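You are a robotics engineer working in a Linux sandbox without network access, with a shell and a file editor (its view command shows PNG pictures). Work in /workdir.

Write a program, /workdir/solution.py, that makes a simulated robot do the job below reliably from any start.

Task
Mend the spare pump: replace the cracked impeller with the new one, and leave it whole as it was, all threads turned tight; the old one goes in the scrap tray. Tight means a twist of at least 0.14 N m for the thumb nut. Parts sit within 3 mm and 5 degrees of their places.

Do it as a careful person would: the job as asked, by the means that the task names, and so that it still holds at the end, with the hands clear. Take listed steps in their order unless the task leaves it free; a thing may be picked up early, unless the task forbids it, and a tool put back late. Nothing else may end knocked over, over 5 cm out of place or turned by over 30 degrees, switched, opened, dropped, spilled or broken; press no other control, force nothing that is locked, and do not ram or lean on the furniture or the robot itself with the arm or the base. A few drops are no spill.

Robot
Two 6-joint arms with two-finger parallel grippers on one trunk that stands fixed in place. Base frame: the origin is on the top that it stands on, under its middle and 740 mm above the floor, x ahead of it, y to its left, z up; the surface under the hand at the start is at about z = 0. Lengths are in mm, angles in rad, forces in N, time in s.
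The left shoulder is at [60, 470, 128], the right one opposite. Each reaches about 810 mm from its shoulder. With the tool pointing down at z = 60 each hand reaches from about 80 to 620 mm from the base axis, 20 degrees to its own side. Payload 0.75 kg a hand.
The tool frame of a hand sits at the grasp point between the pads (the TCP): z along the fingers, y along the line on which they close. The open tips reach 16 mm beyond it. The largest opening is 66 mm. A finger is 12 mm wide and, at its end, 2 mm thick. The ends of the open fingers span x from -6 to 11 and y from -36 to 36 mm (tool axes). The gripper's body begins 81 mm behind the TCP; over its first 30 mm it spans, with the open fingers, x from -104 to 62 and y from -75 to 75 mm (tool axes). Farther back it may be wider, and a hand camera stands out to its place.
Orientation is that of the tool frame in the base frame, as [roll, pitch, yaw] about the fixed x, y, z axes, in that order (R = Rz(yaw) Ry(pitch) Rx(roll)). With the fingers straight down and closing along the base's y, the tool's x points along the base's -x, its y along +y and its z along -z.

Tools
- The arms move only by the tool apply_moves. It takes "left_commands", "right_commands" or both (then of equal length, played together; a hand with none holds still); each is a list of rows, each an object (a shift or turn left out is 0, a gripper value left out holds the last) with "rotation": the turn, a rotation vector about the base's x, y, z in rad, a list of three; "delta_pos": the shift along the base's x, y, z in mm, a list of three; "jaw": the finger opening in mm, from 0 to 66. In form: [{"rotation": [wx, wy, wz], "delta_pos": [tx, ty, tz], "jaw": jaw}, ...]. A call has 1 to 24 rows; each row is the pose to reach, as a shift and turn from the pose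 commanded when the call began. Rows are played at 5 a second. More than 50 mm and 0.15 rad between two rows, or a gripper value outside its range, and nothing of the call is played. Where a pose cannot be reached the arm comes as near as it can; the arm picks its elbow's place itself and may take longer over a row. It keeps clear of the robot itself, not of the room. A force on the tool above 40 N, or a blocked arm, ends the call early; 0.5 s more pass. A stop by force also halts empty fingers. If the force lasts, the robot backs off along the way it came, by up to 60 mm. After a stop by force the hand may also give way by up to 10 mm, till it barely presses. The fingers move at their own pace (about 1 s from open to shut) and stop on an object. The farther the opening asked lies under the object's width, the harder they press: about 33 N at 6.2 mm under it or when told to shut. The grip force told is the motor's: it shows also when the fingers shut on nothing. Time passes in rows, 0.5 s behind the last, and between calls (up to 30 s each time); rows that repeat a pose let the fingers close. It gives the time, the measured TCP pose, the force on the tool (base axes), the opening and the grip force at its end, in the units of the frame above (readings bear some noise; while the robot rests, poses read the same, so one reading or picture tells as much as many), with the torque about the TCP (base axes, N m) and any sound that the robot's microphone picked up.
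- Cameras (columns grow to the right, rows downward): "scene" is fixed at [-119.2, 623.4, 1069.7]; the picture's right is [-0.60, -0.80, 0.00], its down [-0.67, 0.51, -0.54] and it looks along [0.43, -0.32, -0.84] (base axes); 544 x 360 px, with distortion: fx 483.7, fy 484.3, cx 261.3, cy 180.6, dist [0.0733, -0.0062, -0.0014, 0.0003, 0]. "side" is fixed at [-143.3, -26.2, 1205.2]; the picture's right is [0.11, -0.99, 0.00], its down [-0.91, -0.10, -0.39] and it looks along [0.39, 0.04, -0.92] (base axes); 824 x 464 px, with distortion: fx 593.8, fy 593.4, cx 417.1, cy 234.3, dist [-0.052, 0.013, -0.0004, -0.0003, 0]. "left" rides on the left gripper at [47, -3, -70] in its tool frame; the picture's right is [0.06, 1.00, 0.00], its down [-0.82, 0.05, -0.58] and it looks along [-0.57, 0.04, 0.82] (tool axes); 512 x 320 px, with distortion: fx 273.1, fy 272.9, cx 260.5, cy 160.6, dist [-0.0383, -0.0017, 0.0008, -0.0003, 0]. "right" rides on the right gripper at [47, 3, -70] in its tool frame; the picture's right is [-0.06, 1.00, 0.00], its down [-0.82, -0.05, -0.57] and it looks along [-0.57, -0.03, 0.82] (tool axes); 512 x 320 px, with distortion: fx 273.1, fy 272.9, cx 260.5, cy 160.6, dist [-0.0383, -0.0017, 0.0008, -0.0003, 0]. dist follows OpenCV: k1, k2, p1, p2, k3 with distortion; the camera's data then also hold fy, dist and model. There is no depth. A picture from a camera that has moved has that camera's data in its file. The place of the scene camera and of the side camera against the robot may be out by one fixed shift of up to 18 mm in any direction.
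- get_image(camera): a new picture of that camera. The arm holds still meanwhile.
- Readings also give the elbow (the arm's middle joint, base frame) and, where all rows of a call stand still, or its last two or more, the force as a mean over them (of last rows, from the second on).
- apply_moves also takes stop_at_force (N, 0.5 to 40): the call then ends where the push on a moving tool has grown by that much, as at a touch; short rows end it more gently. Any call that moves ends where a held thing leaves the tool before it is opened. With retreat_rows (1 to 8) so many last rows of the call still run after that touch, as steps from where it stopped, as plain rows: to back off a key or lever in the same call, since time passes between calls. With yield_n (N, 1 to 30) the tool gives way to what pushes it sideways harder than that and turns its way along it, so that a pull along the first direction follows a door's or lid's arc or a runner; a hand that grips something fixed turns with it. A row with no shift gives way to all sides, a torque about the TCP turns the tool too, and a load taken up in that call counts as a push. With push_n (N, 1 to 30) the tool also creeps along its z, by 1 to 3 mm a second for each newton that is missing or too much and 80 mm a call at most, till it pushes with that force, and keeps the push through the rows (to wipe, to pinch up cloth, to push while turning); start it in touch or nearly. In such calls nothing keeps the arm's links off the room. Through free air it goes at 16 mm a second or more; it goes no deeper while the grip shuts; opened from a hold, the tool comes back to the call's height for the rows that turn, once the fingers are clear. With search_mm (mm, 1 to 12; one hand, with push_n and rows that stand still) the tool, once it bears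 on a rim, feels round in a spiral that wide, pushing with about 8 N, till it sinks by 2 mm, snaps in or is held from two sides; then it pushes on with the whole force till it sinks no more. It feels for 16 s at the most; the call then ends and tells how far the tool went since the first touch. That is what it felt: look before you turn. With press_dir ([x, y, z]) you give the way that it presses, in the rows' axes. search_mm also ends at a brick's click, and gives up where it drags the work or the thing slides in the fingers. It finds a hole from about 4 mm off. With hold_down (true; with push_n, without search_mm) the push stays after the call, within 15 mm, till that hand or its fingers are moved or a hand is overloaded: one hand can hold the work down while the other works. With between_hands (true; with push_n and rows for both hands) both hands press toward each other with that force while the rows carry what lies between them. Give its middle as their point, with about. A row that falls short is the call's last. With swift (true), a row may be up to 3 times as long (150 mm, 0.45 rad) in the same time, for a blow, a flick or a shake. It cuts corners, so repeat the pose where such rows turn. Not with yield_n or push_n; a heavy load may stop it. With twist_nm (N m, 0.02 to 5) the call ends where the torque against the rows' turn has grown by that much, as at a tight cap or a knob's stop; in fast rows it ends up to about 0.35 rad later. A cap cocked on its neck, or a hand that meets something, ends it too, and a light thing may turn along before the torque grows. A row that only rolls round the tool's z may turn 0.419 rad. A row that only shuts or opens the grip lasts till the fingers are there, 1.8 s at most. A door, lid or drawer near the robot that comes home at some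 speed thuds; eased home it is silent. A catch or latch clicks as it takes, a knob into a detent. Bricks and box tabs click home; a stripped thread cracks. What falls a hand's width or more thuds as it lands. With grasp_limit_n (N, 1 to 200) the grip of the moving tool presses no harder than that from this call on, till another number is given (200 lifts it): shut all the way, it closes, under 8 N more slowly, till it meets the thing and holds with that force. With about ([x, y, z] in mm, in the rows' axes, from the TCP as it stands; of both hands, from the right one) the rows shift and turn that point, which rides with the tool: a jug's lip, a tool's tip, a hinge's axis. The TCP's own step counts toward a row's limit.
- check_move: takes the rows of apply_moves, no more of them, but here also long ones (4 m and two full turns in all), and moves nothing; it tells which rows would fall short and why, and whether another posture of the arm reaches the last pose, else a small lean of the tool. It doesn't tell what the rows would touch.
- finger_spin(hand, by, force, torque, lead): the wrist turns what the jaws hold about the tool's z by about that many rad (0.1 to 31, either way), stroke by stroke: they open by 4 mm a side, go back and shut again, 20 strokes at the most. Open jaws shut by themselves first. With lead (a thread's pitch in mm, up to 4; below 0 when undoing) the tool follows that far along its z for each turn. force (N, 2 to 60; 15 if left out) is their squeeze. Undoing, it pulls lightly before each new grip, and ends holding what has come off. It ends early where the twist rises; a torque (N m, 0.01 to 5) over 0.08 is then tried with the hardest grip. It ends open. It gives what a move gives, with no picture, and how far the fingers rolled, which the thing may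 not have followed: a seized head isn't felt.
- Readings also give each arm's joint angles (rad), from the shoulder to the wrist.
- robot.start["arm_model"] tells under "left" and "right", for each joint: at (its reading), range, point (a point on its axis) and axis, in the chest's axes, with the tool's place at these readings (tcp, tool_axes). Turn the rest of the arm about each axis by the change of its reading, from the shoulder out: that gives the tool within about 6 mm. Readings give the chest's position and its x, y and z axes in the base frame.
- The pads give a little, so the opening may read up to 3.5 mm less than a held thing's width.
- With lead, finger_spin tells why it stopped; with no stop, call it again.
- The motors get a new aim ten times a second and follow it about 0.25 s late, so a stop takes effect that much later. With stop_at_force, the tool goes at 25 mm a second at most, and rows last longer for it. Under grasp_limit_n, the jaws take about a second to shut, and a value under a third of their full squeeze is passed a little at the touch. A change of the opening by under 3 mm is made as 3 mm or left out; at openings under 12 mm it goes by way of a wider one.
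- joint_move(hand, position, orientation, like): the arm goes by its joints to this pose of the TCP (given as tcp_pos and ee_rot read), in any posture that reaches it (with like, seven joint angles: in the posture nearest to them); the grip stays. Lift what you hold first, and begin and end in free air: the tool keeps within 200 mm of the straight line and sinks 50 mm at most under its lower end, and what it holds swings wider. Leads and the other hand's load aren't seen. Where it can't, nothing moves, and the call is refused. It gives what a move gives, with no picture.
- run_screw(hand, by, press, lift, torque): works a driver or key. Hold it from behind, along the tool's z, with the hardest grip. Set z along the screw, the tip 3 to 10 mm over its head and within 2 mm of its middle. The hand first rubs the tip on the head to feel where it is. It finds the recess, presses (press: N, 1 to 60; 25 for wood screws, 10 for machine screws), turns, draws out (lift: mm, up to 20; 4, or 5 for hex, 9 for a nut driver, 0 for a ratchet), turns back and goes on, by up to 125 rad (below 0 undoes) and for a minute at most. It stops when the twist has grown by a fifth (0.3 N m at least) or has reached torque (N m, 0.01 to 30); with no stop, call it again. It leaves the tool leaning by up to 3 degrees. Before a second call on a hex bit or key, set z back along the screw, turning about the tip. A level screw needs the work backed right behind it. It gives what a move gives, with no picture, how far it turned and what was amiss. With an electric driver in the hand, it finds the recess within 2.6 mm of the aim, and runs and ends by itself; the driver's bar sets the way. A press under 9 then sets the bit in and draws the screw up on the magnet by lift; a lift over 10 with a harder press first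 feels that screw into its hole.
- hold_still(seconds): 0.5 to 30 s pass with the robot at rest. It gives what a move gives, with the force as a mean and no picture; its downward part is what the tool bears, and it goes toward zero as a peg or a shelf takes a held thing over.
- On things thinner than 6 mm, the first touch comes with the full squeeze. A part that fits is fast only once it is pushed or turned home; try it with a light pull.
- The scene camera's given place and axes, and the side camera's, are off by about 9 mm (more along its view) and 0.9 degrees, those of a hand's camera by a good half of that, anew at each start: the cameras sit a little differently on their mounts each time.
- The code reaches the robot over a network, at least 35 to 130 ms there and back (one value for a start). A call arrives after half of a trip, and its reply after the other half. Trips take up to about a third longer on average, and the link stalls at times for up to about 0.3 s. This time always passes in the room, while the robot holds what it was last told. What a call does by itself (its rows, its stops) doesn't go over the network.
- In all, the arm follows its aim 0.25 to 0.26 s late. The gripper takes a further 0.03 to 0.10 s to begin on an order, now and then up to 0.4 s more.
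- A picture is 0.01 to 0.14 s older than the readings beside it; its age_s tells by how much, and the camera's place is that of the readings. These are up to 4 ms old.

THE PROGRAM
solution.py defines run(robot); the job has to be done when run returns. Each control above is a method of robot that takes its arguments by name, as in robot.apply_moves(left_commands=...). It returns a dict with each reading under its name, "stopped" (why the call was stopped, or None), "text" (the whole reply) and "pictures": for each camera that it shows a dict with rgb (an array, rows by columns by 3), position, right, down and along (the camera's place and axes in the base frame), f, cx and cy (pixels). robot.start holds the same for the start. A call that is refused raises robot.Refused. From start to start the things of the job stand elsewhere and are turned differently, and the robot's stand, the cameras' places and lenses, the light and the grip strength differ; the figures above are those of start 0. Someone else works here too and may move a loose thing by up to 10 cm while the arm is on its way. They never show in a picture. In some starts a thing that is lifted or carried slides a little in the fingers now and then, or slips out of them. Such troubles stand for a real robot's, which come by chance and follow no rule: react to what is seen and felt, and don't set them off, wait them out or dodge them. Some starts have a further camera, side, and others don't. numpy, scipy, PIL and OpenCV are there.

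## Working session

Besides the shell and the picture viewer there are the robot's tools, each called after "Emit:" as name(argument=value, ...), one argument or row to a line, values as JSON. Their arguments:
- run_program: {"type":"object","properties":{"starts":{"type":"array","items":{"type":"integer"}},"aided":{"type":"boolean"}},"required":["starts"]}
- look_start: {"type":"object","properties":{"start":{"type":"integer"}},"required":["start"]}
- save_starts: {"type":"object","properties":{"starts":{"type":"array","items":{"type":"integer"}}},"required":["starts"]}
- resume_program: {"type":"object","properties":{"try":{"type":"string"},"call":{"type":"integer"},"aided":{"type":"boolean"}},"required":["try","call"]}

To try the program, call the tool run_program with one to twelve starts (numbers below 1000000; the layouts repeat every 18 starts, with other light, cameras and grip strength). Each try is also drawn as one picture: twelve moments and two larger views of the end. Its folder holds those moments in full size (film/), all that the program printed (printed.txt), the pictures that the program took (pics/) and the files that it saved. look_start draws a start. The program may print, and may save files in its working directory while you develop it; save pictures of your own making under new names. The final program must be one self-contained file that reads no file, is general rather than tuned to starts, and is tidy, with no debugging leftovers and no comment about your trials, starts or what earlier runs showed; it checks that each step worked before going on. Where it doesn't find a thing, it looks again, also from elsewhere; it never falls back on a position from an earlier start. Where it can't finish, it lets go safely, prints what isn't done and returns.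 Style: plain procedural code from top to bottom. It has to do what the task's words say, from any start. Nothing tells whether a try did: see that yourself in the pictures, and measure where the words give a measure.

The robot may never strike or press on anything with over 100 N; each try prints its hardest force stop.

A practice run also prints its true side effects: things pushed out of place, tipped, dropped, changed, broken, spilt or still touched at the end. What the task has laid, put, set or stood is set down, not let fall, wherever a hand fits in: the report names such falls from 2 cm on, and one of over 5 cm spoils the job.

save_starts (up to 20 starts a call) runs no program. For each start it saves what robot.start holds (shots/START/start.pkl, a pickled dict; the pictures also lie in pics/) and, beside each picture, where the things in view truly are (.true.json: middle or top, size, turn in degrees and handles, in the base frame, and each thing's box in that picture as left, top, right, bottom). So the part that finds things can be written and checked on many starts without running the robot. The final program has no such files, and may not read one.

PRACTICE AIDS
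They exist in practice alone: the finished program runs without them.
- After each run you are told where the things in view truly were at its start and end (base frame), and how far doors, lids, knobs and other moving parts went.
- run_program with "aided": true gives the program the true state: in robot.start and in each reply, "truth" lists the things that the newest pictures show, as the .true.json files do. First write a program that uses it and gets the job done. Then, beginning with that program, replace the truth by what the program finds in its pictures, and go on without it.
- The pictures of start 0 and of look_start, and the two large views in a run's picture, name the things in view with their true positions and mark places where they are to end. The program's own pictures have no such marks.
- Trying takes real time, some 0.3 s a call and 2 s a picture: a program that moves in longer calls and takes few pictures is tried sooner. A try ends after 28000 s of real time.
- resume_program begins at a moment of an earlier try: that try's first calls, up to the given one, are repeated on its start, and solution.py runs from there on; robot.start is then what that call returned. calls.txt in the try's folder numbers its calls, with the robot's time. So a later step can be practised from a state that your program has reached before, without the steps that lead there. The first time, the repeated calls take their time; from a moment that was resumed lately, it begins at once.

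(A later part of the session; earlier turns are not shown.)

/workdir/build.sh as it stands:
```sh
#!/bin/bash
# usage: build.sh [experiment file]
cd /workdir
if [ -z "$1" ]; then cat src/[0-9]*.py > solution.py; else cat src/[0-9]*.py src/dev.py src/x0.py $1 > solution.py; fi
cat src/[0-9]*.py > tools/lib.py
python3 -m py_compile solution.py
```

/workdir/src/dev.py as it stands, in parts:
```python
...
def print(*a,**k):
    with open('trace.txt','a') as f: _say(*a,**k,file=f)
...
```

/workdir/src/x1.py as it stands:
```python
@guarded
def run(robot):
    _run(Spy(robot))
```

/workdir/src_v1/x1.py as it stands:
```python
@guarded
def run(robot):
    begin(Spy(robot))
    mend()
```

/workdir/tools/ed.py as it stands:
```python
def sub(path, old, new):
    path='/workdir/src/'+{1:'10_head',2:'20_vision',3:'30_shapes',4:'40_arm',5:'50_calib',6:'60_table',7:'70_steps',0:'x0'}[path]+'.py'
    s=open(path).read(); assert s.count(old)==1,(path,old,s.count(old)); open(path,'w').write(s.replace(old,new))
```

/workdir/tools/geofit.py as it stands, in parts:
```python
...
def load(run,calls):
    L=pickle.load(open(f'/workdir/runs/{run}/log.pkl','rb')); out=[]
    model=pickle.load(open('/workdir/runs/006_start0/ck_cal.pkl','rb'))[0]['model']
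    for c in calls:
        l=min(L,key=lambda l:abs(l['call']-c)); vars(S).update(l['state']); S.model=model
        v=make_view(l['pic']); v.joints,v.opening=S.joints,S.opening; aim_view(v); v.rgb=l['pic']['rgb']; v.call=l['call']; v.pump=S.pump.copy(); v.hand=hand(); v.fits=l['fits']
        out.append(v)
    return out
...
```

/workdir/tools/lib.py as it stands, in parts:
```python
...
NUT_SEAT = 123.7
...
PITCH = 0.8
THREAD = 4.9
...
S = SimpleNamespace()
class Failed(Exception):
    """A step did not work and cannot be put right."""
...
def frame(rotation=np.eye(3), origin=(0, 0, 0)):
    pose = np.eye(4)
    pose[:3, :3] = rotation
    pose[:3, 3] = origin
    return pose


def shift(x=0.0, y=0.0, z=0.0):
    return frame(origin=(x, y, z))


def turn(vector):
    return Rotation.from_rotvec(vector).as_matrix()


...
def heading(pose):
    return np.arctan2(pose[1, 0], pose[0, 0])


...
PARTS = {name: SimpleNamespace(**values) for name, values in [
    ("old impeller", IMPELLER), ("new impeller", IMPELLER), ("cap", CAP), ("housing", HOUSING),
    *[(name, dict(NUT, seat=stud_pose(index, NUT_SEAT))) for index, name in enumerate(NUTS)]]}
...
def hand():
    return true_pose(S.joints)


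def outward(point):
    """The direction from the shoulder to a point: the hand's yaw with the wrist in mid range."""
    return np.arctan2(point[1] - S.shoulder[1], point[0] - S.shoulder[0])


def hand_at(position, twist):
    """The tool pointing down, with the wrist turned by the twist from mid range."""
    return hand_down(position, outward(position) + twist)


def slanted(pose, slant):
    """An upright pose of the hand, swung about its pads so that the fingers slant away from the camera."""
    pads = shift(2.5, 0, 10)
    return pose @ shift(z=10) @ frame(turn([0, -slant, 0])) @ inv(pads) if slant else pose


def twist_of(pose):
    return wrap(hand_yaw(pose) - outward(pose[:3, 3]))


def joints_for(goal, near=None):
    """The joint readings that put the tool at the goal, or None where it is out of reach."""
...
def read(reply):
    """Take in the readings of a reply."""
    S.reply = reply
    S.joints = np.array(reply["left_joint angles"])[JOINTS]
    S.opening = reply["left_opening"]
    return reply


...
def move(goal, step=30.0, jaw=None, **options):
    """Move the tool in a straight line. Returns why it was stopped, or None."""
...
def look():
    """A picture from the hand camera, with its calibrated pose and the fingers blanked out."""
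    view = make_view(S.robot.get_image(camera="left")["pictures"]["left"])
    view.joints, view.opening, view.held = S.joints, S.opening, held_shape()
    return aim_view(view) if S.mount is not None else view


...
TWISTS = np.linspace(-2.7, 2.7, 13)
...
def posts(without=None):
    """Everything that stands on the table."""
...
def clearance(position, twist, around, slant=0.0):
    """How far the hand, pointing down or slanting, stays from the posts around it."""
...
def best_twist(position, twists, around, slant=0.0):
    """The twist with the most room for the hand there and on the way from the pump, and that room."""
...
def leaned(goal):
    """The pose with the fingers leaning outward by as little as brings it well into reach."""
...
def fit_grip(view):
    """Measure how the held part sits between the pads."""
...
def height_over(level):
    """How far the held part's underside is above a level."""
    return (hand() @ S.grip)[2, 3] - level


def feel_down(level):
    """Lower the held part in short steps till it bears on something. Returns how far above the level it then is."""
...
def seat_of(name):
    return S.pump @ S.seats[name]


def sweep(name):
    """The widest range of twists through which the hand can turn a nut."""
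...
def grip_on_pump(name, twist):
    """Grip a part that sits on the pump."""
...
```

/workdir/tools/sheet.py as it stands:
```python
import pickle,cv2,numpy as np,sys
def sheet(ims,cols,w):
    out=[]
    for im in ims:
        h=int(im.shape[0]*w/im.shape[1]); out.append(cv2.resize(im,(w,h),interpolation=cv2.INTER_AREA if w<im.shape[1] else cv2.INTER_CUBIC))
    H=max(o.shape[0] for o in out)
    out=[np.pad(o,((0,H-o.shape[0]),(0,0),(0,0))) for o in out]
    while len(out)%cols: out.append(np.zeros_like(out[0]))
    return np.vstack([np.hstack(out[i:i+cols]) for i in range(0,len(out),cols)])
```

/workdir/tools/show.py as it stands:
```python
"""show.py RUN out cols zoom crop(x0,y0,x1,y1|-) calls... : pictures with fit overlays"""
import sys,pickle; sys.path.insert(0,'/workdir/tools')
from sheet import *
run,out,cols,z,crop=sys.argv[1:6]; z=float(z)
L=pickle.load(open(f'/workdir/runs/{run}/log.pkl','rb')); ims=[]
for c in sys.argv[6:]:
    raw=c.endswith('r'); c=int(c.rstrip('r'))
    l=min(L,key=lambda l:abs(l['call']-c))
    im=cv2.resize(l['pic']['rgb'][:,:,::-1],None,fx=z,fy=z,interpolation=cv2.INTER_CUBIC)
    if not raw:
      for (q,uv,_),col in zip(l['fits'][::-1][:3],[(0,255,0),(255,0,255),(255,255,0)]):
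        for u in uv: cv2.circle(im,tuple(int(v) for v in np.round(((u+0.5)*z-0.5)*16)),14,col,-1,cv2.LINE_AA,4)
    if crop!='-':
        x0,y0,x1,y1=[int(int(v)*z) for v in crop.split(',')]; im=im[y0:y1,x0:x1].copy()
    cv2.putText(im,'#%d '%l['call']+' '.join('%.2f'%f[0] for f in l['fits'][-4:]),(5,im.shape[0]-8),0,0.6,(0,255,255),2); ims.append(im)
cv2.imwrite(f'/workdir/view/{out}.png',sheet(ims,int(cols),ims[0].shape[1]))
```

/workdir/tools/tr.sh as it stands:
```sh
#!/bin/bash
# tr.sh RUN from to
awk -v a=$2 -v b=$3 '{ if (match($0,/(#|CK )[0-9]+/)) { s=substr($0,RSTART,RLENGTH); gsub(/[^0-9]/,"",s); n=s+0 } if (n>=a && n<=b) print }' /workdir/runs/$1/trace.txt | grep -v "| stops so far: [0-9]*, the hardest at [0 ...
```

```bash
cd /workdir/tools && python3 - <<'E'
from ed import sub
LEANED='''def leaned(goal):
    """The pose with the fingers leaning outward by as little as brings it well into reach."""
    out = outward(goal[:3, 3])
    for angle in np.arange(0, 0.85, 0.04):
        pose = frame(turn([angle * np.sin(out), -angle * np.cos(out), 0]) @ goal[:3, :3], goal[:3, 3])
        joints = joints_for(pose)
        if joints is not None and joints[2] > 0.5:
            return pose
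    raise Failed("a pose is out of the arm's reach")


'''
sub(7,LEANED,'')
sub(4,'def read(reply):',LEANED+'def read(reply):')
sub(4,'''    """Move straight up, or down if the rise is negative."""
    return move(shift(z=rise) @ hand(), step, **options)
''','''    """Move straight up, or down if the rise is negative."""
    goal = shift(z=rise) @ hand()
    return move(leaned(goal) if joints_for(goal) is None else goal, step, **options)
''')
sub(6,'''def best_twist(position, twists, around, slant=0.0):
    """The twist with the most room for the hand there and on the way from the pump, and that room."""
    way = np.linspace([*position[:2], 185], [*S.pump[:2, 3], 185], 5)
    rooms = [min(25, *[clearance(point, twist, around) for point in (position, *way)]) for twist in twists]
    for index, twist in enumerate(twists if slant else []):
        poses = [shift(z=rise) @ slanted(hand_at(position, twist), slant) for rise in (-10, 60)]
        fits = all(joints_for(pose) is not None for pose in poses)
        rooms[index] = min(rooms[index], clearance(position, twist, around, slant) if fits else -99)
    best''','''def best_twist(position, twists, around, slant=0.0, back=0.0):
    """The twist with the most room for the hand at a position, or this far back from it, and on the way there.

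    Returns the twist and that room.
    """
    rooms = []
    for twist in twists:
        pose = hand_at(position, twist) @ shift(back)
        way = [pose[:3, 3], *np.linspace([*pose[:2, 3], 185], [*S.pump[:2, 3], 185], 5)]
        room = min(25, *[clearance(point, twist_of(pose), around) for point in way])
        if slant:
            fits = all(joints_for(shift(z=rise) @ slanted(pose, slant)) is not None for rise in (-10, 60))
            room = min(room, clearance(position, twist, around, slant) if fits else -99)
        rooms.append(room)
    best''')
sub(7,'best_twist(position, TWISTS, posts(name) + [0, 0, back, 0])','best_twist(position, TWISTS, posts(name), back=back)')
sub(7,'''        twists = heading(inv(S.pump) @ pose) + outward(S.pump[:3, 3]) + 0.9 + np.linspace(-1.2, 1.2, 7)
''','''        low, high = sweep(name)
        twists = heading(inv(S.pump) @ pose) + outward(S.pump[:3, 3]) + np.linspace(low + 0.2, high - 0.2, 13)
''')
sub(7,'''    """The widest range of twists through which the hand can turn a nut."""''','''    """The widest range of twists through which the hand can turn as it holds a part on its seat."""''')
sub(7,'''def insert(name, twist, search=False):''','''def sink(name):
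    """Lower the held part onto its seat. Returns how far it stays over the place where a light push should leave it."""
    level = seat_of(name)[2, 3] + PARTS[name].rest
    if feel_down(level) > 0.8:
        fit_grip(look())
    return height_over(level)


def insert(name, twist, search=False):''')
sub(7,'''        gap = feel_down(seat[2] + item.rest)
        for _''','''        gap = sink(name)
        for _''')
sub(7,'''                gap = feel_down(seat[2] + item.rest)
''','''                gap = sink(name)
''')
sub(7,'''    low, high = sweep(name)
    if name in S.fitted:
        grip_on_pump(name, high)
        feel_down(NUT_SEAT + THREAD)
''','''    (low, high), rise = sweep(name), THREAD
    if name in S.fitted:
        rise = min(S.fitted[name][2, 3] - NUT_SEAT, THREAD)
        grip_on_pump(name, high)
        feel_down(NUT_SEAT + rise)
''')
sub(7,'''shift(z=THREAD - PITCH * (high - low) / (2 * np.pi)) @ S.seats[name]''','''shift(z=max(rise - PITCH * (high - low) / (2 * np.pi), 0)) @ S.seats[name]''')
sub(7,'''        del S.fitted[name]
        insert(name, high - 0.06, search=True)
''','''        del S.fitted[name]
        rise = THREAD
        insert(name, high - 0.06, search=True)
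''')
E
cd .. && ./build.sh src/x1.py
```

```text
(no output)
```

Emit:
run_program(
  starts=[0,1,2,3,9,11,13,14,15,16],
)

```text
start 0: the program ran to its end; ended at 1411 s after 941 calls; force stops 0; side effects: none; picture: runs/045_start0/film.png
truly, at the start (base frame, mm): new impeller middle [397.0, 198.0, 11.0], turned -115.0 degrees; pump housing middle [245.0, 200.0, 117.0], turned -90.0 degrees; thumb nut middle [298.0, 200.0, 132.0], turned -90.0 degrees; thumb nut middle [230.0, 244.0, 132.0], turned -90.0 degrees; thumb nut middle [230.0, 156.0, 132.0], turned -90.0 degrees; scrap top [259.0, 66.0, 4.0], turned 178.0 degrees; leaflet middle [554.0, 503.0, 133.0], turned -94.0 degrees; scrap tray middle [259.0, 66.0, 14.0], turned 178.0 degrees
truly, at the end (base frame, mm): new impeller middle [250.0, 200.0, 96.0], turned -90.0 degrees; pump housing middle [245.0, 200.0, 117.0], turned -90.0 degrees; shaft cap middle [250.0, 200.0, 114.0], turned -69.0 degrees; thumb nut middle [298.0, 200.0, 132.0], turned -151.0 degrees; thumb nut middle [230.0, 244.0, 132.0], turned 22.0 degrees; thumb nut middle [230.0, 156.0, 132.0], turned 146.0 degrees; cracked impeller middle [252.0, 76.0, 15.0], turned 1.0 degrees; scrap top [259.0, 66.0, 4.0], turned 178.0 degrees; leaflet middle [554.0, 503.0, 133.0], turned -94.0 degrees

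start 1: the program ran to its end; ended at 1218 s after 808 calls; force stops 0; side effects: none; picture: runs/045_start1/film.png
truly, at the start (base frame, mm): new impeller middle [278.0, 148.0, 11.0], turned 79.0 degrees; pump housing middle [145.0, 150.0, 117.0], turned -90.0 degrees; shaft cap middle [150.0, 150.0, 114.0], turned -90.0 degrees; thumb nut middle [198.0, 150.0, 132.0], turned -90.0 degrees; thumb nut middle [130.0, 194.0, 132.0], turned -90.0 degrees; thumb nut middle [130.0, 106.0, 132.0], turned -90.0 degrees; scrap top [135.0, -70.0, 4.0], turned -90.0 degrees; leaflet middle [316.0, 569.0, 133.0], turned -93.0 degrees
truly, at the end (base frame, mm): new impeller middle [150.0, 150.0, 96.0], turned 90.0 degrees; pump housing middle [145.0, 151.0, 117.0], turned -90.0 degrees; shaft cap middle [150.0, 150.0, 114.0], turned -93.0 degrees; thumb nut middle [198.0, 150.0, 132.0], turned -155.0 degrees; thumb nut middle [130.0, 194.0, 132.0], turned -62.0 degrees; thumb nut middle [130.0, 106.0, 132.0], turned -60.0 degrees; cracked impeller middle [132.0, -51.0, 15.0], turned 86.0 degrees; scrap top [135.0, -70.0, 4.0], turned -90.0 degrees; leaflet middle [316.0, 569.0, 133.0], turned -93.0 degrees

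start 2: the program ran to its end; ended at 1335 s after 882 calls; force stops 0; side effects: none; picture: runs/045_start2/film.png
truly, at the start (base frame, mm): new impeller middle [66.0, 134.0, 11.0], turned 161.0 degrees; pump housing middle [195.0, 100.0, 117.0], turned -90.0 degrees; thumb nut middle [248.0, 100.0, 132.0], turned -90.0 degrees; thumb nut middle [180.0, 144.0, 132.0], turned -90.0 degrees; thumb nut middle [180.0, 56.0, 132.0], turned -90.0 degrees; scrap top [185.0, -120.0, 4.0], turned -90.0 degrees; leaflet middle [491.0, 420.0, 133.0], turned -94.0 degrees
truly, at the end (base frame, mm): new impeller middle [200.0, 100.0, 96.0], turned 0.0 degrees; pump housing middle [196.0, 100.0, 117.0], turned -90.0 degrees; shaft cap middle [200.0, 100.0, 114.0], turned -168.0 degrees; thumb nut middle [248.0, 100.0, 132.0], turned 6.0 degrees; thumb nut middle [180.0, 144.0, 132.0], turned 52.0 degrees; thumb nut middle [180.0, 56.0, 132.0], turned 114.0 degrees; cracked impeller middle [181.0, -100.0, 15.0], turned 90.0 degrees; scrap top [185.0, -120.0, 4.0], turned -90.0 degrees; leaflet middle [491.0, 420.0, 133.0], turned -94.0 degrees

start 3: the program ran to its end; ended at 1162 s after 786 calls; force stops 0; side effects: none; picture: runs/045_start3/film.png
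truly, at the start (base frame, mm): new impeller middle [369.0, 162.0, 11.0], turned -120.0 degrees; pump housing middle [245.0, 200.0, 117.0], turned -90.0 degrees; thumb nut middle [298.0, 200.0, 132.0], turned -90.0 degrees; thumb nut middle [230.0, 244.0, 132.0], turned -90.0 degrees; thumb nut middle [230.0, 156.0, 132.0], turned -90.0 degrees; scrap top [235.0, -20.0, 4.0], turned -90.0 degrees; leaflet middle [471.0, 595.0, 133.0], turned -92.0 degrees
truly, at the end (base frame, mm): new impeller middle [250.0, 200.0, 96.0], turned -90.0 degrees; pump housing middle [245.0, 201.0, 117.0], turned -90.0 degrees; shaft cap middle [250.0, 200.0, 114.0], turned -89.0 degrees; thumb nut middle [298.0, 200.0, 132.0], turned -150.0 degrees; thumb nut middle [230.0, 244.0, 132.0], turned 5.0 degrees; thumb nut middle [230.0, 156.0, 132.0], turned 75.0 degrees; cracked impeller middle [236.0, -1.0, 15.0], turned -6.0 degrees; scrap top [235.0, -20.0, 4.0], turned -90.0 degrees; leaflet middle [471.0, 595.0, 133.0], turned -92.0 degrees

start 9: the program ran to its end; ended at 1391 s after 953 calls; force stops 0; side effects: none; picture: runs/045_start9/film.png
truly, at the start (base frame, mm): new impeller middle [345.0, 28.0, 11.0], turned 47.0 degrees; pump housing middle [195.0, 50.0, 117.0], turned -90.0 degrees; thumb nut middle [248.0, 50.0, 132.0], turned -90.0 degrees; thumb nut middle [180.0, 94.0, 132.0], turned -90.0 degrees; thumb nut middle [180.0, 6.0, 132.0], turned -90.0 degrees; scrap top [185.0, -170.0, 4.0], turned -90.0 degrees; scrap tray middle [185.0, -170.0, 14.0], turned -90.0 degrees; leaflet middle [419.0, 428.0, 133.0], turned -82.0 degrees
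truly, at the end (base frame, mm): new impeller middle [200.0, 50.0, 96.0], turned 0.0 degrees; pump housing middle [195.0, 50.0, 117.0], turned -90.0 degrees; thumb nut middle [248.0, 50.0, 132.0], turned 168.0 degrees; thumb nut middle [180.0, 94.0, 132.0], turned -28.0 degrees; thumb nut middle [180.0, 6.0, 132.0], turned 74.0 degrees; cracked impeller middle [179.0, -159.0, 15.0], turned 87.0 degrees; scrap top [185.0, -170.0, 4.0], turned -90.0 degrees; leaflet middle [419.0, 428.0, 133.0], turned -82.0 degrees

start 11: the program ran to its end; ended at 1380 s after 868 calls; force stops 0; side effects: none; picture: runs/045_start11/film.png
truly, at the start (base frame, mm): new impeller middle [270.0, 343.0, 11.0], turned -110.0 degrees; pump housing middle [245.0, 200.0, 117.0], turned -90.0 degrees; thumb nut middle [298.0, 200.0, 132.0], turned -90.0 degrees; thumb nut middle [230.0, 244.0, 132.0], turned -90.0 degrees; thumb nut middle [230.0, 156.0, 132.0], turned -90.0 degrees; scrap top [235.0, -20.0, 4.0], turned -90.0 degrees; leaflet middle [528.0, 390.0, 133.0], turned -98.0 degrees
truly, at the end (base frame, mm): new impeller middle [250.0, 200.0, 96.0], turned -90.0 degrees; pump housing middle [246.0, 200.0, 117.0], turned -89.0 degrees; shaft cap middle [250.0, 200.0, 114.0], turned -67.0 degrees; thumb nut middle [298.0, 200.0, 132.0], turned 31.0 degrees; thumb nut middle [230.0, 244.0, 132.0], turned -12.0 degrees; thumb nut middle [230.0, 156.0, 132.0], turned 42.0 degrees; cracked impeller middle [226.0, -1.0, 15.0], turned 99.0 degrees; scrap top [235.0, -20.0, 4.0], turned -90.0 degrees; leaflet middle [528.0, 390.0, 133.0], turned -98.0 degrees

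start 13: the program ran to its end; ended at 1468 s after 909 calls; force stops 1, the hardest at 42 N; side effects: none; picture: runs/045_start13/film.png
truly, at the start (base frame, mm): new impeller middle [10.0, 244.0, 11.0], turned 152.0 degrees; pump housing middle [145.0, 150.0, 117.0], turned -90.0 degrees; thumb nut middle [198.0, 150.0, 132.0], turned -90.0 degrees; thumb nut middle [130.0, 194.0, 132.0], turned -90.0 degrees; thumb nut middle [130.0, 106.0, 132.0], turned -90.0 degrees; scrap top [135.0, -70.0, 4.0], turned -90.0 degrees; leaflet middle [387.0, 385.0, 133.0], turned -77.0 degrees
truly, at the end (base frame, mm): new impeller middle [150.0, 150.0, 96.0], turned -90.0 degrees; pump housing middle [146.0, 150.0, 117.0], turned -90.0 degrees; shaft cap middle [150.0, 150.0, 114.0], turned 90.0 degrees; thumb nut middle [198.0, 150.0, 132.0], turned 53.0 degrees; thumb nut middle [130.0, 194.0, 132.0], turned -158.0 degrees; thumb nut middle [130.0, 106.0, 132.0], turned 24.0 degrees; cracked impeller middle [134.0, -50.0, 15.0], turned 86.0 degrees; scrap top [135.0, -70.0, 4.0], turned -90.0 degrees; leaflet middle [387.0, 385.0, 133.0], turned -77.0 degrees

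start 14: the program ran to its end; ended at 1305 s after 865 calls; force stops 0; side effects: none; picture: runs/045_start14/film.png
truly, at the start (base frame, mm): new impeller middle [305.0, 16.0, 11.0], turned -29.0 degrees; pump housing middle [145.0, 50.0, 117.0], turned -90.0 degrees; thumb nut middle [198.0, 50.0, 132.0], turned -90.0 degrees; thumb nut middle [130.0, 94.0, 132.0], turned -90.0 degrees; thumb nut middle [130.0, 6.0, 132.0], turned -90.0 degrees; scrap top [135.0, -170.0, 4.0], turned -90.0 degrees; leaflet middle [390.0, 364.0, 133.0], turned -96.0 degrees; scrap tray middle [135.0, -170.0, 14.0], turned -90.0 degrees
truly, at the end (base frame, mm): new impeller middle [150.0, 50.0, 96.0], turned -90.0 degrees; pump housing middle [146.0, 50.0, 117.0], turned -90.0 degrees; thumb nut middle [198.0, 50.0, 132.0], turned -166.0 degrees; thumb nut middle [130.0, 94.0, 132.0], turned 168.0 degrees; thumb nut middle [130.0, 6.0, 132.0], turned -172.0 degrees; cracked impeller middle [132.0, -150.0, 15.0], turned 84.0 degrees; scrap top [135.0, -170.0, 4.0], turned -90.0 degrees; leaflet middle [390.0, 364.0, 133.0], turned -96.0 degrees

start 15: the program ran to its end; ended at 1203 s after 809 calls; force stops 0; side effects: none; picture: runs/045_start15/film.png
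truly, at the start (base frame, mm): new impeller middle [181.0, 302.0, 11.0], turned -145.0 degrees; pump housing middle [145.0, 150.0, 117.0], turned -90.0 degrees; thumb nut middle [198.0, 150.0, 132.0], turned -90.0 degrees; thumb nut middle [130.0, 194.0, 132.0], turned -90.0 degrees; thumb nut middle [130.0, 106.0, 132.0], turned -90.0 degrees; scrap top [135.0, -70.0, 4.0], turned -90.0 degrees; leaflet middle [417.0, 418.0, 133.0], turned -93.0 degrees
truly, at the end (base frame, mm): new impeller middle [150.0, 150.0, 96.0], turned -180.0 degrees; pump housing middle [146.0, 150.0, 117.0], turned -90.0 degrees; shaft cap middle [150.0, 150.0, 114.0], turned -29.0 degrees; thumb nut middle [198.0, 150.0, 132.0], turned -156.0 degrees; thumb nut middle [130.0, 194.0, 132.0], turned -55.0 degrees; thumb nut middle [130.0, 106.0, 132.0], turned 50.0 degrees; cracked impeller middle [129.0, -49.0, 15.0], turned 86.0 degrees; scrap top [135.0, -70.0, 4.0], turned -90.0 degrees; leaflet middle [417.0, 418.0, 133.0], turned -93.0 degrees

start 16: the program ran to its end; ended at 1127 s after 703 calls; force stops 1, the hardest at 45 N; side effects: none; picture: runs/045_start16/film.png
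truly, at the start (base frame, mm): new impeller middle [122.0, 274.0, 11.0], turned -85.0 degrees; pump housing middle [145.0, 0.0, 117.0], turned -90.0 degrees; shaft cap middle [150.0, 0.0, 114.0], turned -90.0 degrees; thumb nut middle [198.0, 0.0, 132.0], turned -90.0 degrees; thumb nut middle [130.0, 44.0, 132.0], turned -90.0 degrees; thumb nut middle [130.0, -44.0, 132.0], turned -90.0 degrees; scrap top [135.0, -220.0, 4.0], turned -90.0 degrees; leaflet middle [433.0, 344.0, 133.0], turned -98.0 degrees; scrap tray middle [135.0, -220.0, 14.0], turned -90.0 degrees
truly, at the end (base frame, mm): new impeller middle [150.0, 0.0, 96.0], turned -90.0 degrees; pump housing middle [144.0, 0.0, 117.0], turned -90.0 degrees; shaft cap middle [150.0, 0.0, 114.0], turned -91.0 degrees; thumb nut middle [183.0, -445.0, 8.0], turned -91.0 degrees; thumb nut middle [155.0, 139.0, 8.0], turned -125.0 degrees; thumb nut middle [270.0, 95.0, 8.0], turned 21.0 degrees; cracked impeller middle [131.0, -214.0, 15.0], turned -17.0 degrees; scrap top [135.0, -220.0, 4.0], turned -90.0 degrees; scrap tray middle [135.0, -220.0, 14.0], turned -90.0 degrees
```

```bash
cd /workdir && python3 tools/sum.py 045
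```

```text
045_start0 let_go77 SLIP first nut at [239. 335.84 36.12] rel [ -7.69 145.83] after let_go77 r0.2 r-0.1 r-0.0 search#551[-0.2,-1.4,-4.4] T30[1,8,4,-2] T29[20,19,22,22] r0.0 T32[17,24,19,24] r0.3 T32[19,21,26,21] r0.1 DONE
045_start1 r0.6 r-0.1 r0.2 T24[16,21,25,30] r0.3 T29[21,24,27,27] r0.5 T26[23,22,27,25] r0.3 DONE
045_start2 search#379[0.2,0.0,-4.8] r0.3 r0.1 r0.1 T23[15,19,26,25] r0.4 search#647[6.2,9.1,-9.3] T33[21,20,22,24] r0.5 search#790[-2.2,0.7,-4.4] T29[16,25,20,22] r0.6 DONE
045_start3 r0.7 r0.1 r-0.0 T28[21,19,20,25] r0.1 T29[13,24,23,24] r0.3 T27[20,23,24,28] r0.5 DONE
045_start9 r0.1 r-0.2 r0.0 search#552[0.4,-1.4,-4.6] T33[2,0,3,-1] T25[5,21,25,24] r0.2 T29[15,20,23,24] r0.2 T31[19,22,23,24] r0.2 DONE
045_start11 #79 apply_moves | heard: thud / stopped in row 4 (left hand) let_go79 SLIP first nut at [398.12 126.73 78.34] rel [138.22 -64.95] after let_go79 search#362[-0.2,-0.6,-6.3] r0.7 r0.1 r0.1 T24[22,22,26,28] r0.2 search#630[8.1,-1.0,-5.4] T28[19,24,26,26] r0.1 T29[18,22,23,26] r0.3 DONE
045_start13 search#381[-0.4,0.8,-5.2] r3.8 let_go395 FORCE #412 push_on at 42 N r0.4 r-0.1 r0.1 search#552[-2.0,1.3,-4.6] T23[18,20,27,26] r0.4 search#681[-0.8,0.2,-4.5] T29[20,24,26,21] r0.1 search#820[-2.5,1.8,-4.8] T25[19,23,22,24] r0.5 DONE
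045_start14 r0.3 r-0.6 r0.1 T24[17,26,24,25] r0.6 search#632[-0.2,0.4,-1.4] T27[17,24,26,27] r0.1 T19[3,6,0,1] T11[18,22,29,29] r0.2 DONE
045_start15 r0.3 WIDE r-0.0 r0.2 T22[7,25,23,25] r0.2 T27[21,24,26,25] r0.2 T27[16,23,31,32] r0.4 DONE
045_start16 search#342[0.3,-0.1,-10.2] r0.5 r-0.2 r0.1 MISS#496 MISS#520 MISS#543 #576 apply_moves | heard: thud / stopped in row 1 (left hand let_go576 SLIP first nut at [273.85 19.6 172.72] rel [121.99 16.83] after let_go576 WIDE search#655[1.6,-3.9,-0.6] #657 apply_moves | heard: thud / stopped in row 11 (left han let_go657 SLIP first nut at [188.05 -7.53 118.79] rel [35.84 -9.17] after let_go657 FORCE #661 find_again at 45 N #661 FAILED the arm met something on its way <- find_again locate travel go_above go let_go661 WIDE WIDE WIDE WIDE WIDE #692 FAILED the first nut was not found <- see_through screw_on start_thread fetch locate let_go692 WIDE #699 FAILED a pose is out of the arm's reach <- screw_on start_thread fetch locate leaned Stopped: a pose is out of the arm's reach. Not done: turn the first nut tight; turn the second nut tight; turn the third nut tight. let_go699
```

```bash
cd /workdir && tools/tr.sh 045_start16 470 665 230 | grep -v "pump fit" | sed 's/Tz [-0-9.]* //' | cut -c1-190
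```

```text
 #476 on_seat housing rise 0.08771748527540524 shares [0.9 0.9 0.9 0.9]
CK 476 == screw_on first nut 
 #479 fit_resting first nut share 0.94 [276.68 17.74 0. ] moved [-1.09 -0.18 0. ] tilt 0 yaw -8.2
 #482 t746 roll(0.46,) hand [123.85 14.32 185.65] lean [-0.55 0.03] yaw-38.2 F [-0.4, 1.0, -1.0] jaw 65.5 lead [-0.6 -0.9 3.8]
 #486 fit_resting first nut share 0.84 [277.46 18.51 0.06] moved [0.79 0.77 0. ] tilt 0 yaw -9.0
 #492 t760 line_up() hand [125.52 15.4 36.42] lean [0.08 0.02] yaw-38.6 F [-1.0, 1.2, -0.1] jaw 30.4 lead [ 3.6 -1.1 -0. ]
 #495 t763 lower_to(22.06,) 1.0 hand [127.3 12.77 22.34] lean [ 0.53 -0.91] yaw-38.6 F [0.7, -1.1, 2.4] jaw 30.4 lead [ 1.7 1.6 -7.3]
 #496 t765 grasp() 0.0 hand [127.21 12.97 21.33] lean [ 0.48 -0.81] yaw-38.6 F [-1.5, 2.4, 5.8] jaw 22.0 lead [ 1.8 1.4 -6.3]
 #501 t771 roll(-0.45,) hand [127.47 13.24 191.75] lean [ 0.7 -0.69] yaw-12.7 F [0.5, 0.3, -0.6] jaw 30.8 lead [-0.6 0.7 4.4]
 #504 fit_resting first nut share 0.96 [275.51 17.74 0.01] moved [-1.17 -0. 0. ] tilt 0 yaw 2.6
 #506 t776 roll(-1.34,) hand [119.29 17.37 191.57] lean [0.21 0.47] yaw63.6 F [-2.7, 5.6, -3.1] jaw 65.8 lead [-0.1 0.9 -3.5]
 #509 fit_resting first nut share 0.76 [275.99 18.24 0.01] moved [0.48 0.5 0. ] tilt 0 yaw -4.2
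 #517 t794 line_up() hand [124.46 14.74 39.71] lean [ 0.07 -0.16] yaw64.4 F [2.5, -4.0, 0.2] jaw 30.8 lead [ 3.6 -1.1 -0. ]
 #519 t796 lower_to(22.01,) 1.0 hand [124.78 14.06 22.1 ] lean [ 0.54 -1.15] yaw64.4 F [0.3, -1.1, 2.8] jaw 30.8 lead [ 3.2 -0.3 -6.6]
 #520 t797 grasp() 0.0 hand [124.47 14.73 21.03] lean [ 0.46 -0.99] yaw64.4 F [-1.2, 1.1, 6.2] jaw 22.0 lead [ 3.5 -1. -5.5]
 #525 t804 roll(0.45,) hand [121.84 15.59 192.87] lean [-0.01 -0.66] yaw39.4 F [-0.6, 4.5, -3.0] jaw 31.1 lead [2. 0.5 3. ]
 #529 fit_resting first nut share 0.92 [275.57 16.72 0. ] moved [ 0.06 -1.01 0. ] tilt 0 yaw 1.8
 #532 t811 roll(2.7,) hand [119.09 18.02 195.74] lean [0.02 0.57] yaw-115.9 F [-4.1, 7.1, -2.4] jaw 66.1 lead [ 1.5 -1.1 -3.4]
 #535 fit_resting first nut share 0.63 [278.17 18.28 0. ] moved [2.6 1.56 0. ] tilt 0 yaw 1.0
 #540 t823 line_up() hand [125.68 15.2 38.3 ] lean [-0.22 0.27] yaw-115.7 F [-0.4, -1.1, 0.2] jaw 31.1 lead [ 3.6 -1.1 -0.1]
 #542 t825 lower_to(22.0,) 1.0 hand [127.44 13.82 21.88] lean [ 0.23 -0.66] yaw-115.5 F [0.5, -0.7, 2.5] jaw 31.1 lead [ 1.7 0.4 -6.2]
 #543 t827 grasp() 0.0 hand [127.35 14.01 20.87] lean [ 0.18 -0.56] yaw-115.5 F [-1.9, 1.8, 4.8] jaw 22.0 lead [ 1.8 0.2 -5.2]
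 #548 t833 roll(0.47,) hand [126.44 11.91 190.91] lean [ 0.18 -0.73] yaw-141.2 F [1.5, -4.6, 0.7] jaw 31.1 lead [0.3 3.4 5.4]
 #551 fit_resting first nut share 0.80 [279.37 16.88 0. ] moved [3.8 0.16 0. ] tilt 0 yaw -1.3
 #553 t838 roll(1.34,) hand [124.83 19.67 188.99] lean [-0.65 0.52] yaw141.9 F [-3.7, 7.2, -3.4] jaw 66.1 lead [ 1. 0.8 -2.1]
 #556 fit_resting first nut share 0.53 [279.88 17.51 0. ] moved [0.51 0.62 0. ] tilt 0 yaw -1.4
 #559 t845 roll(-0.46,) hand [126.83 12.93 180.43] lean [-0.07 -0.04] yaw166.3 F [1.8, -5.2, -0.8] jaw 31.1 lead [0.9 2.5 7.9]
 #562 fit_resting first nut share 0.77 [279.86 16.83 0. ] moved [ 0.49 -0.06 0. ] tilt 0 yaw -4.6
 #564 t851 roll(-2.71,) hand [131.6 13.12 188.32] lean [2.1 0.16] yaw-38.0 F [-4.0, 8.2, -3.2] jaw 66.1 lead [ 0.4 0.7 -3.3]
 #567 fit_resting first nut share 0.84 [277.8 17.49 0.04] moved [-2.06 0.66 0. ] tilt 0 yaw -9.6
 #569 t857 line_up() hand [126.11 14.44 38.39] lean [ 0.04 -0.13] yaw-38.5 F [0.9, -1.2, 1.3] jaw 31.1 lead [ 3.6 -1.1 -0. ]
 #571 t859 lower_to(22.04,) 1.0 hand [126.06 14.55 21.97] lean [ 0.04 -0.13] yaw-38.6 F [-0.5, -0.6, 2.8] jaw 31.1 lead [ 3.6 -1.2 0.6]
 #572 t861 grasp() 1.0 hand [126.06 14.55 21.97] lean [ 0.04 -0.13] yaw-39.0 F [-1.3, 2.3, 5.7] jaw 21.7 lead [ 3.6 -1.2 0.6]
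 #575 t866 roll(-2.23,) hand [126.29 18.43 194.57] lean [ 0.42 -0.49] yaw88.4 F [3.5, -7.9, 1.7] jaw 21.0 lead [ 1.3 0.3 15.5]
 #576 apply_moves | heard: thud / stopped in row 1 (left hand): the held thing left the tool; the commanded pose is now the measured one
CK 576 == let_go first nut
CK 576 == find_again first nut first nut
SLIP first nut at [273.85 19.6 172.72] rel [121.99 16.83]
 #580 t872 roll(0.86,) hand [121.28 16.95 228.32] lean [-0.2 -1.52] yaw39.3 F [-3.3, 7.6, -4.0] jaw 31.1 lead [ 0.7 0.6 -3.6]
 #585 fit_resting first nut share 0.00 [284.39 19.71 0. ] moved [10.54 0.11 0. ] tilt 0 yaw 0.0
 #587 t880 roll(1.8,) hand [120.4 15.18 186.32] lean [-0.5 1.76] yaw-63.9 F [-2.4, 5.7, -2.3] jaw 66.1 lead [-0.2 -0.7 -3.1]
 likely first nut [array([377.59, -14.5 ])]
 #596 fit_resting first nut share 1.05 [380.9 -16.9 16.02] moved [ 3.31 -2.4 0. ] tilt 180 yaw -164.9
 #598 fit_resting first nut share 1.00 [381.44 -16.96 16. ] moved [ 0.54 -0.06 0. ] tilt 180 yaw 177.1
CK 598 == screw_on first nut 
 #600 fit_resting first nut share 1.04 [382.15 -17.22 16. ] moved [ 0.69 -0.27 0. ] tilt 180 yaw -175.3
 #602 fit_resting first nut share 0.96 [380.8 -15.2 -0. ] moved [-1.33 2.04 -0. ] tilt 0 yaw 0.5
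 #604 fit_resting first nut share 0.95 [380.5 -14.81 0. ] moved [-0.3 0.38 0. ] tilt 0 yaw 2.4
 #607 t908 line_up() hand [227.92 -18.93 35.91] lean [-0.09 0.05] yaw-56.2 F [3.2, -4.2, 0.5] jaw 31.1 lead [3.6 0.2 0.5]
 #609 t911 lower_to(22.0,) 1.0 hand [227.26 -17.9 21.28] lean [-0.18 0.19] yaw-56.3 F [5.4, -6.5, 0.3] jaw 31.1 lead [ 4.3 -0.8 1.7]
 #610 t912 grasp() 1.0 hand [227.5 -17.53 22.44] lean [-0.09 0.26] yaw-56.4 F [-2.1, 3.6, 0.4] jaw 19.2 lead [ 4. -1.2 0.6]
 #614 t918 roll(-2.68,) hand [228.45 -16.23 207.76] lean [ 7.77 -10.87] yaw97.5 F [-5.9, 9.1, -4.7] jaw 18.9 lead [ 1.4 1.7 -4.3]
 #618 fit_grip share 0.43 [-1.67 0.13 22.83] tilt [ 1.48 -0.01] yaw 120.9
 #623 t931 line_up(22, 0.4) hand [ 47.68 -1.05 162.98] lean [-0.33 -1.38] yaw79.7 F [1.5, -7.3, 1.9] jaw 18.9 lead [ 3. -0.2 0.1]
 #624 fit_grip share 0.26 [-2.26 0.24 23.25] tilt [ 3.35 -0.01] yaw 120.7
 #625 t933 line_up(22, 0.4) hand [ 47.69 -0.81 163.2 ] lean [-0.41 -3.24] yaw79.5 F [1.7, -7.8, 1.3] jaw 18.9 lead [ 3. -0.4 0.1]
 #631 t940 feel_down(128.6,) 1.4 hand [ 48.38 0.57 153.33] lean [-0.12 -4.12] yaw79.6 F [1.4, -4.4, 8.7] jaw 18.9 lead [ 2.3 -1.7 -7.8]
 #632 fit_grip share 0.40 [-3.04 0.24 24.14] tilt [5.15 0.06] yaw 120.8
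 #633 t943 roll(5.37,) hand [ 51.13 -0.16 145.33] lean [ 0.86 -2.68] yaw132.4 F [2.9, -8.9, 4.1] jaw 18.9 lead [-0.5 -1. 0.2]
 #635 t947 comes_off() 1.0 hand [ 49.17 1.37 159.05] lean [ 1.45 -1.73] yaw132.8 F [-0.1, 1.3, -1.9] jaw 18.9 lead [ 2.4 -2.9 4.9]
 #638 t952 roll(-5.36,) hand [ 50.37 -1.51 179.9 ] lean [-1.56 0.53] yaw79.2 F [2.0, -8.8, -0.1] jaw 18.9 lead [2.1 0.7 4.6]
 #641 fit_grip share 0.42 [-3.72 0.33 24.57] tilt [7.82 0.1 ] yaw 120.7
 #643 t958 line_up(22, 0.4) hand [ 47.96 -0.14 166.45] lean [-1.55 -7.88] yaw79.3 F [1.9, -5.4, 1.8] jaw 18.9 lead [ 3. -0.3 0.2]
 #644 fit_grip share 0.32 [-4.14 0.1 24.65] tilt [9.63 0.2 ] yaw 121.4
 #648 t965 line_up(22, 0.4) hand [ 48.5 -0.09 165.44] lean [-1.69 -9.51] yaw79.9 F [1.9, -7.0, 1.5] jaw 18.9 lead [ 3. -0.4 0.2]
 #653 t971 feel_down(128.6,) 1.0 hand [ 48.53 1.42 154.59] lean [-1.41 -9.96] yaw79.7 F [1.1, -3.7, 6.9] jaw 18.9 lead [ 3. -1.8 -6.2]
 #654 fit_grip share 0.35 [-4.2 0.08 24.32] tilt [10.87 0.17] yaw 121.3
 #655 apply_moves | the left tool went since the first touch: [1.6, -3.9, -0.6]
 #656 t989 feel_down(128.6,) 0.5 hand [ 50.76 -2.05 153.75] lean [ -0.77 -11.72] yaw80.4 F [2.8, -2.6, 14.2] jaw 18.9 lead [ 0.1 -0.4 -2.9]
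 #657 apply_moves | heard: thud / stopped in row 11 (left hand): the held thing left the tool; the commanded pose is now the measured one
CK 657 == let_go first nut
CK 657 == find_again first nut first nut
SLIP first nut at [188.05 -7.53 118.79] rel [35.84 -9.17]
 #661 apply_moves | stopped in row 3 (left hand): the force on the tool passed its limit at 45 N (the readings are from after the stop); the commanded pose is now the measured one
 #661 FAILED the arm met something on its way <- find_again locate travel go_above go
CK 661 == let_go 
CK 664 == screw_on first nut 
```

```bash
cd /workdir && grep -n "fit_resting first nut\|CK .*park\|fit_grip" runs/045_start16/trace.txt | head -8 | cut -c1-200; tools/tr.sh 045_start16 60 90 200 | grep -v "pump fit" | sed 's/Tz [-0-9.]* //' | cut -c1-190; python3 tools/show.py 045_start16 out 4 2 180,70,350,220 83r 479r 486r 509r 535r 567r 596r 598r 600r 602r 604r 618r
```

```text
41:   #68 fit_grip share 0.28 [-2.1   0.12 22.94] tilt [-0.29 -0.11] yaw -180.0
42:CK 68 == park first nut
45:   #79 fit_resting first nut share 0.76 [277.76  17.92   0.01] moved [-9.47 -2.02  0.  ] tilt 0 yaw -53.3
81:   #130 fit_grip share 0.22 [ 0.05  0.13 23.03] tilt [ 0.13 -0.08] yaw -180.0
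82:CK 130 == park second nut
118:   #188 fit_grip share 0.33 [-2.12  0.22 24.45] tilt [ 0.41 -0.04] yaw 179.9
119:CK 188 == park third nut
128:   #214 fit_grip share 0.42 [-0.09 -0.21 62.84] tilt [0.01 0.22] yaw 151.7
 #62 t130 roll(5.37,) hand [ 49.74 -1.55 151.98] lean [1.93 0.18] yaw132.1 F [3.1, -9.1, 0.9] jaw 30.8 lead [-0.4 1. 6.2]
 #63 t131 grasp() 1.0 hand [ 50.11 -1.44 151.95] lean [1.76 0.13] yaw132.1 F [1.8, -6.8, 0.1] jaw 19.2 lead [-0.7 0.8 6.2]
 #64 t134 roll(-5.4,) hand [ 51.31 0.17 155.67] lean [-0.83 -1.71] yaw81.7 F [3.6, -7.4, 3.8] jaw 19.2 lead [-2.7 0. 3.9]
 #66 t138 comes_off() 1.0 hand [ 51.83 1.15 164.17] lean [-1.43 -2.76] yaw81.1 F [-0.1, -2.2, -3.4] jaw 19.2 lead [-0.1 -0.6 12.6]
 #68 fit_grip share 0.28 [-2.1 0.12 22.94] tilt [-0.29 -0.11] yaw -180.0
CK 68 == park first nut
 #69 t141 roll(2.24,) hand [ 52.44 2.67 203.93] lean [-3.59 -1.53] yaw-46.5 F [-2.4, 7.3, -2.8] jaw 19.2 lead [-0.9 -1.6 -1.4]
 #75 t149 feel_down(0.0,) 1.6 hand [133.62 18.43 24.55] lean [ 0.08 -0.56] yaw-37.8 F [0.3, 0.3, 10.6] jaw 19.2 lead [-0.2 -0.9 -8.4]
 #79 fit_resting first nut share 0.76 [277.76 17.92 0.01] moved [-9.47 -2.02 0. ] tilt 0 yaw -53.3
CK 79 == unscrew second nut 
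 #81 t156 roll(1.54,) hand [134.11 19.68 192. ] lean [2.79 0.81] yaw-125.3 F [2.0, -4.2, 2.2] jaw 31.1 lead [-0.9 0.3 4.4]
 #86 t162 line_up() hand [-20.89 43.63 160.56] lean [0. 0.12] yaw-143.5 F [0.2, 1.5, 0.6] jaw 31.1 lead [ 2.7 -1. -0.3]
 #88 t164 lower_to(145.7,) 1.0 hand [-20.08 43.53 146.18] lean [-0.02 0.23] yaw-143.5 F [0.4, 0.6, 2.2] jaw 31.1 lead [ 1.9 -0.9 -1.7]
 #89 t166 grasp() 1.0 hand [-20.25 43.26 144.84] lean [-0.04 -0.01] yaw-143.5 F [-0.8, -3.3, 7.7] jaw 19.6 lead [ 2.1 -0.6 -0.4]
 #90 t168 roll(-3.8,) hand [-20.65 42.84 146.18] lean [0.06 0.13] yaw73.4 F [-0.3, 0.4, -5.8] jaw 19.6 lead [ 0.8 -0.9 3.4]
```

View /workdir/view/out.png

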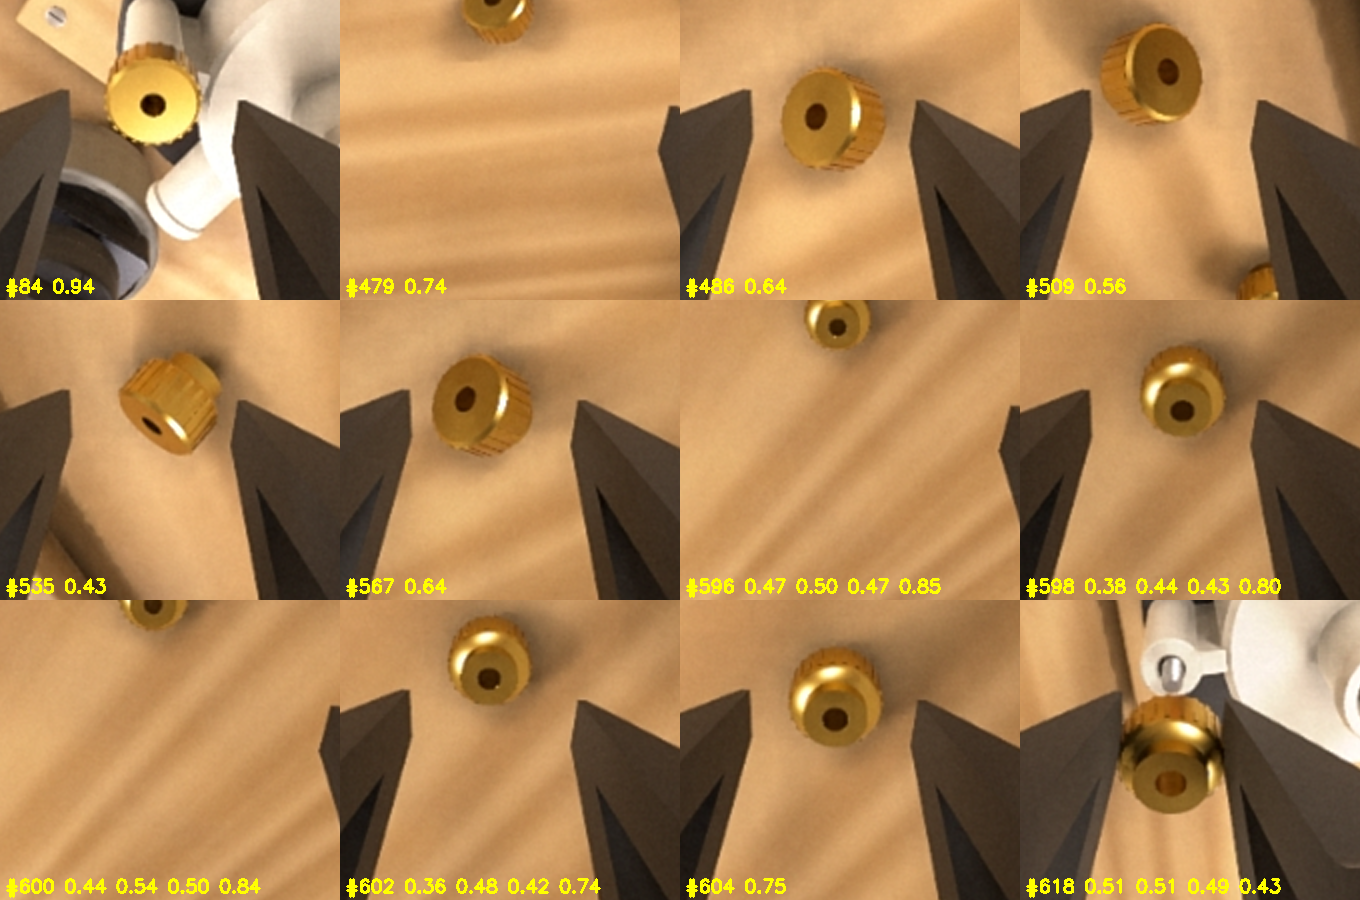

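```bash
cd /workdir && python3 - <<'E'
import pickle,glob,sys
sys.path.insert(0,'tools')
for d in sorted(glob.glob('runs/03[2-9]*')+glob.glob('runs/04[0]*')):
    try: L=pickle.load(open(d+'/log.pkl','rb'))
    except Exception as e: continue
    n={}
    for l in L:
        for t in l['truth'] or []:
            if ('nut' in t['name'] or 'cap' in t['name']) and t['centre'][2]<20:
                k=(t['name'][:5],round((t.get('tilt') or 0)/10)*10); n[k]=n.get(k,0)+1
    print(d,len(L),n)
print([t for l in L for t in l['truth']][:3])
E
sed -n 655,664p runs/045_start16/calls.txt | cut -c1-300; grep "^CK" runs/045_start16/trace.txt | tr '\n' ';'
```

```text
runs/032_start13 52 {('thumb', 0): 4}
runs/033_start13 4 {}
runs/034_start14 0 {}
runs/035_start14 7 {}
runs/036_start9 0 {}
runs/037_start9 4 {('thumb', 0): 4}
runs/038_start13 57 {}
runs/038_start14 57 {}
runs/038_start4 62 {}
runs/038_start9 57 {}
runs/039_start4 12 {}
runs/040_start4 12 {}
[]
655 987.6 s apply_moves
656 988.6 s apply_moves
657 992.3 s apply_moves
658 993.1 s apply_moves
659 999.1 s apply_moves
660 1000.3 s apply_moves
661 1001.5 s apply_moves
662 1002.3 s apply_moves
663 1003.7 s apply_moves
664 1004.8 s apply_moves
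CK 20 == unscrew first nut ;CK 68 == park first nut;CK 79 == unscrew second nut ;CK 130 == park second nut;CK 141 == unscrew third nut ;CK 188 == park third nut;CK 202 == pull_off housing ;CK 214 == park housing;CK 227 == pull_off cap ;CK 245 == park cap;CK 259 == pull_off old impeller ;CK 278 == scrap old impeller;CK 304 == push_on new impeller ;CK 365 == push_on cap ;CK 418 == push_on housing ;CK 476 == screw_on first nut ;CK 576 == let_go first nut;CK 576 == find_again first nut first nut;CK 598 == screw_on first nut ;CK 657 == let_go first nut;CK 657 == find_again first nut first nut;CK 661 == let_go ;CK 664 == screw_on first nut ;CK 692 == let_go ;CK 695 == screw_on first nut ;CK 699 == let_go ;
```

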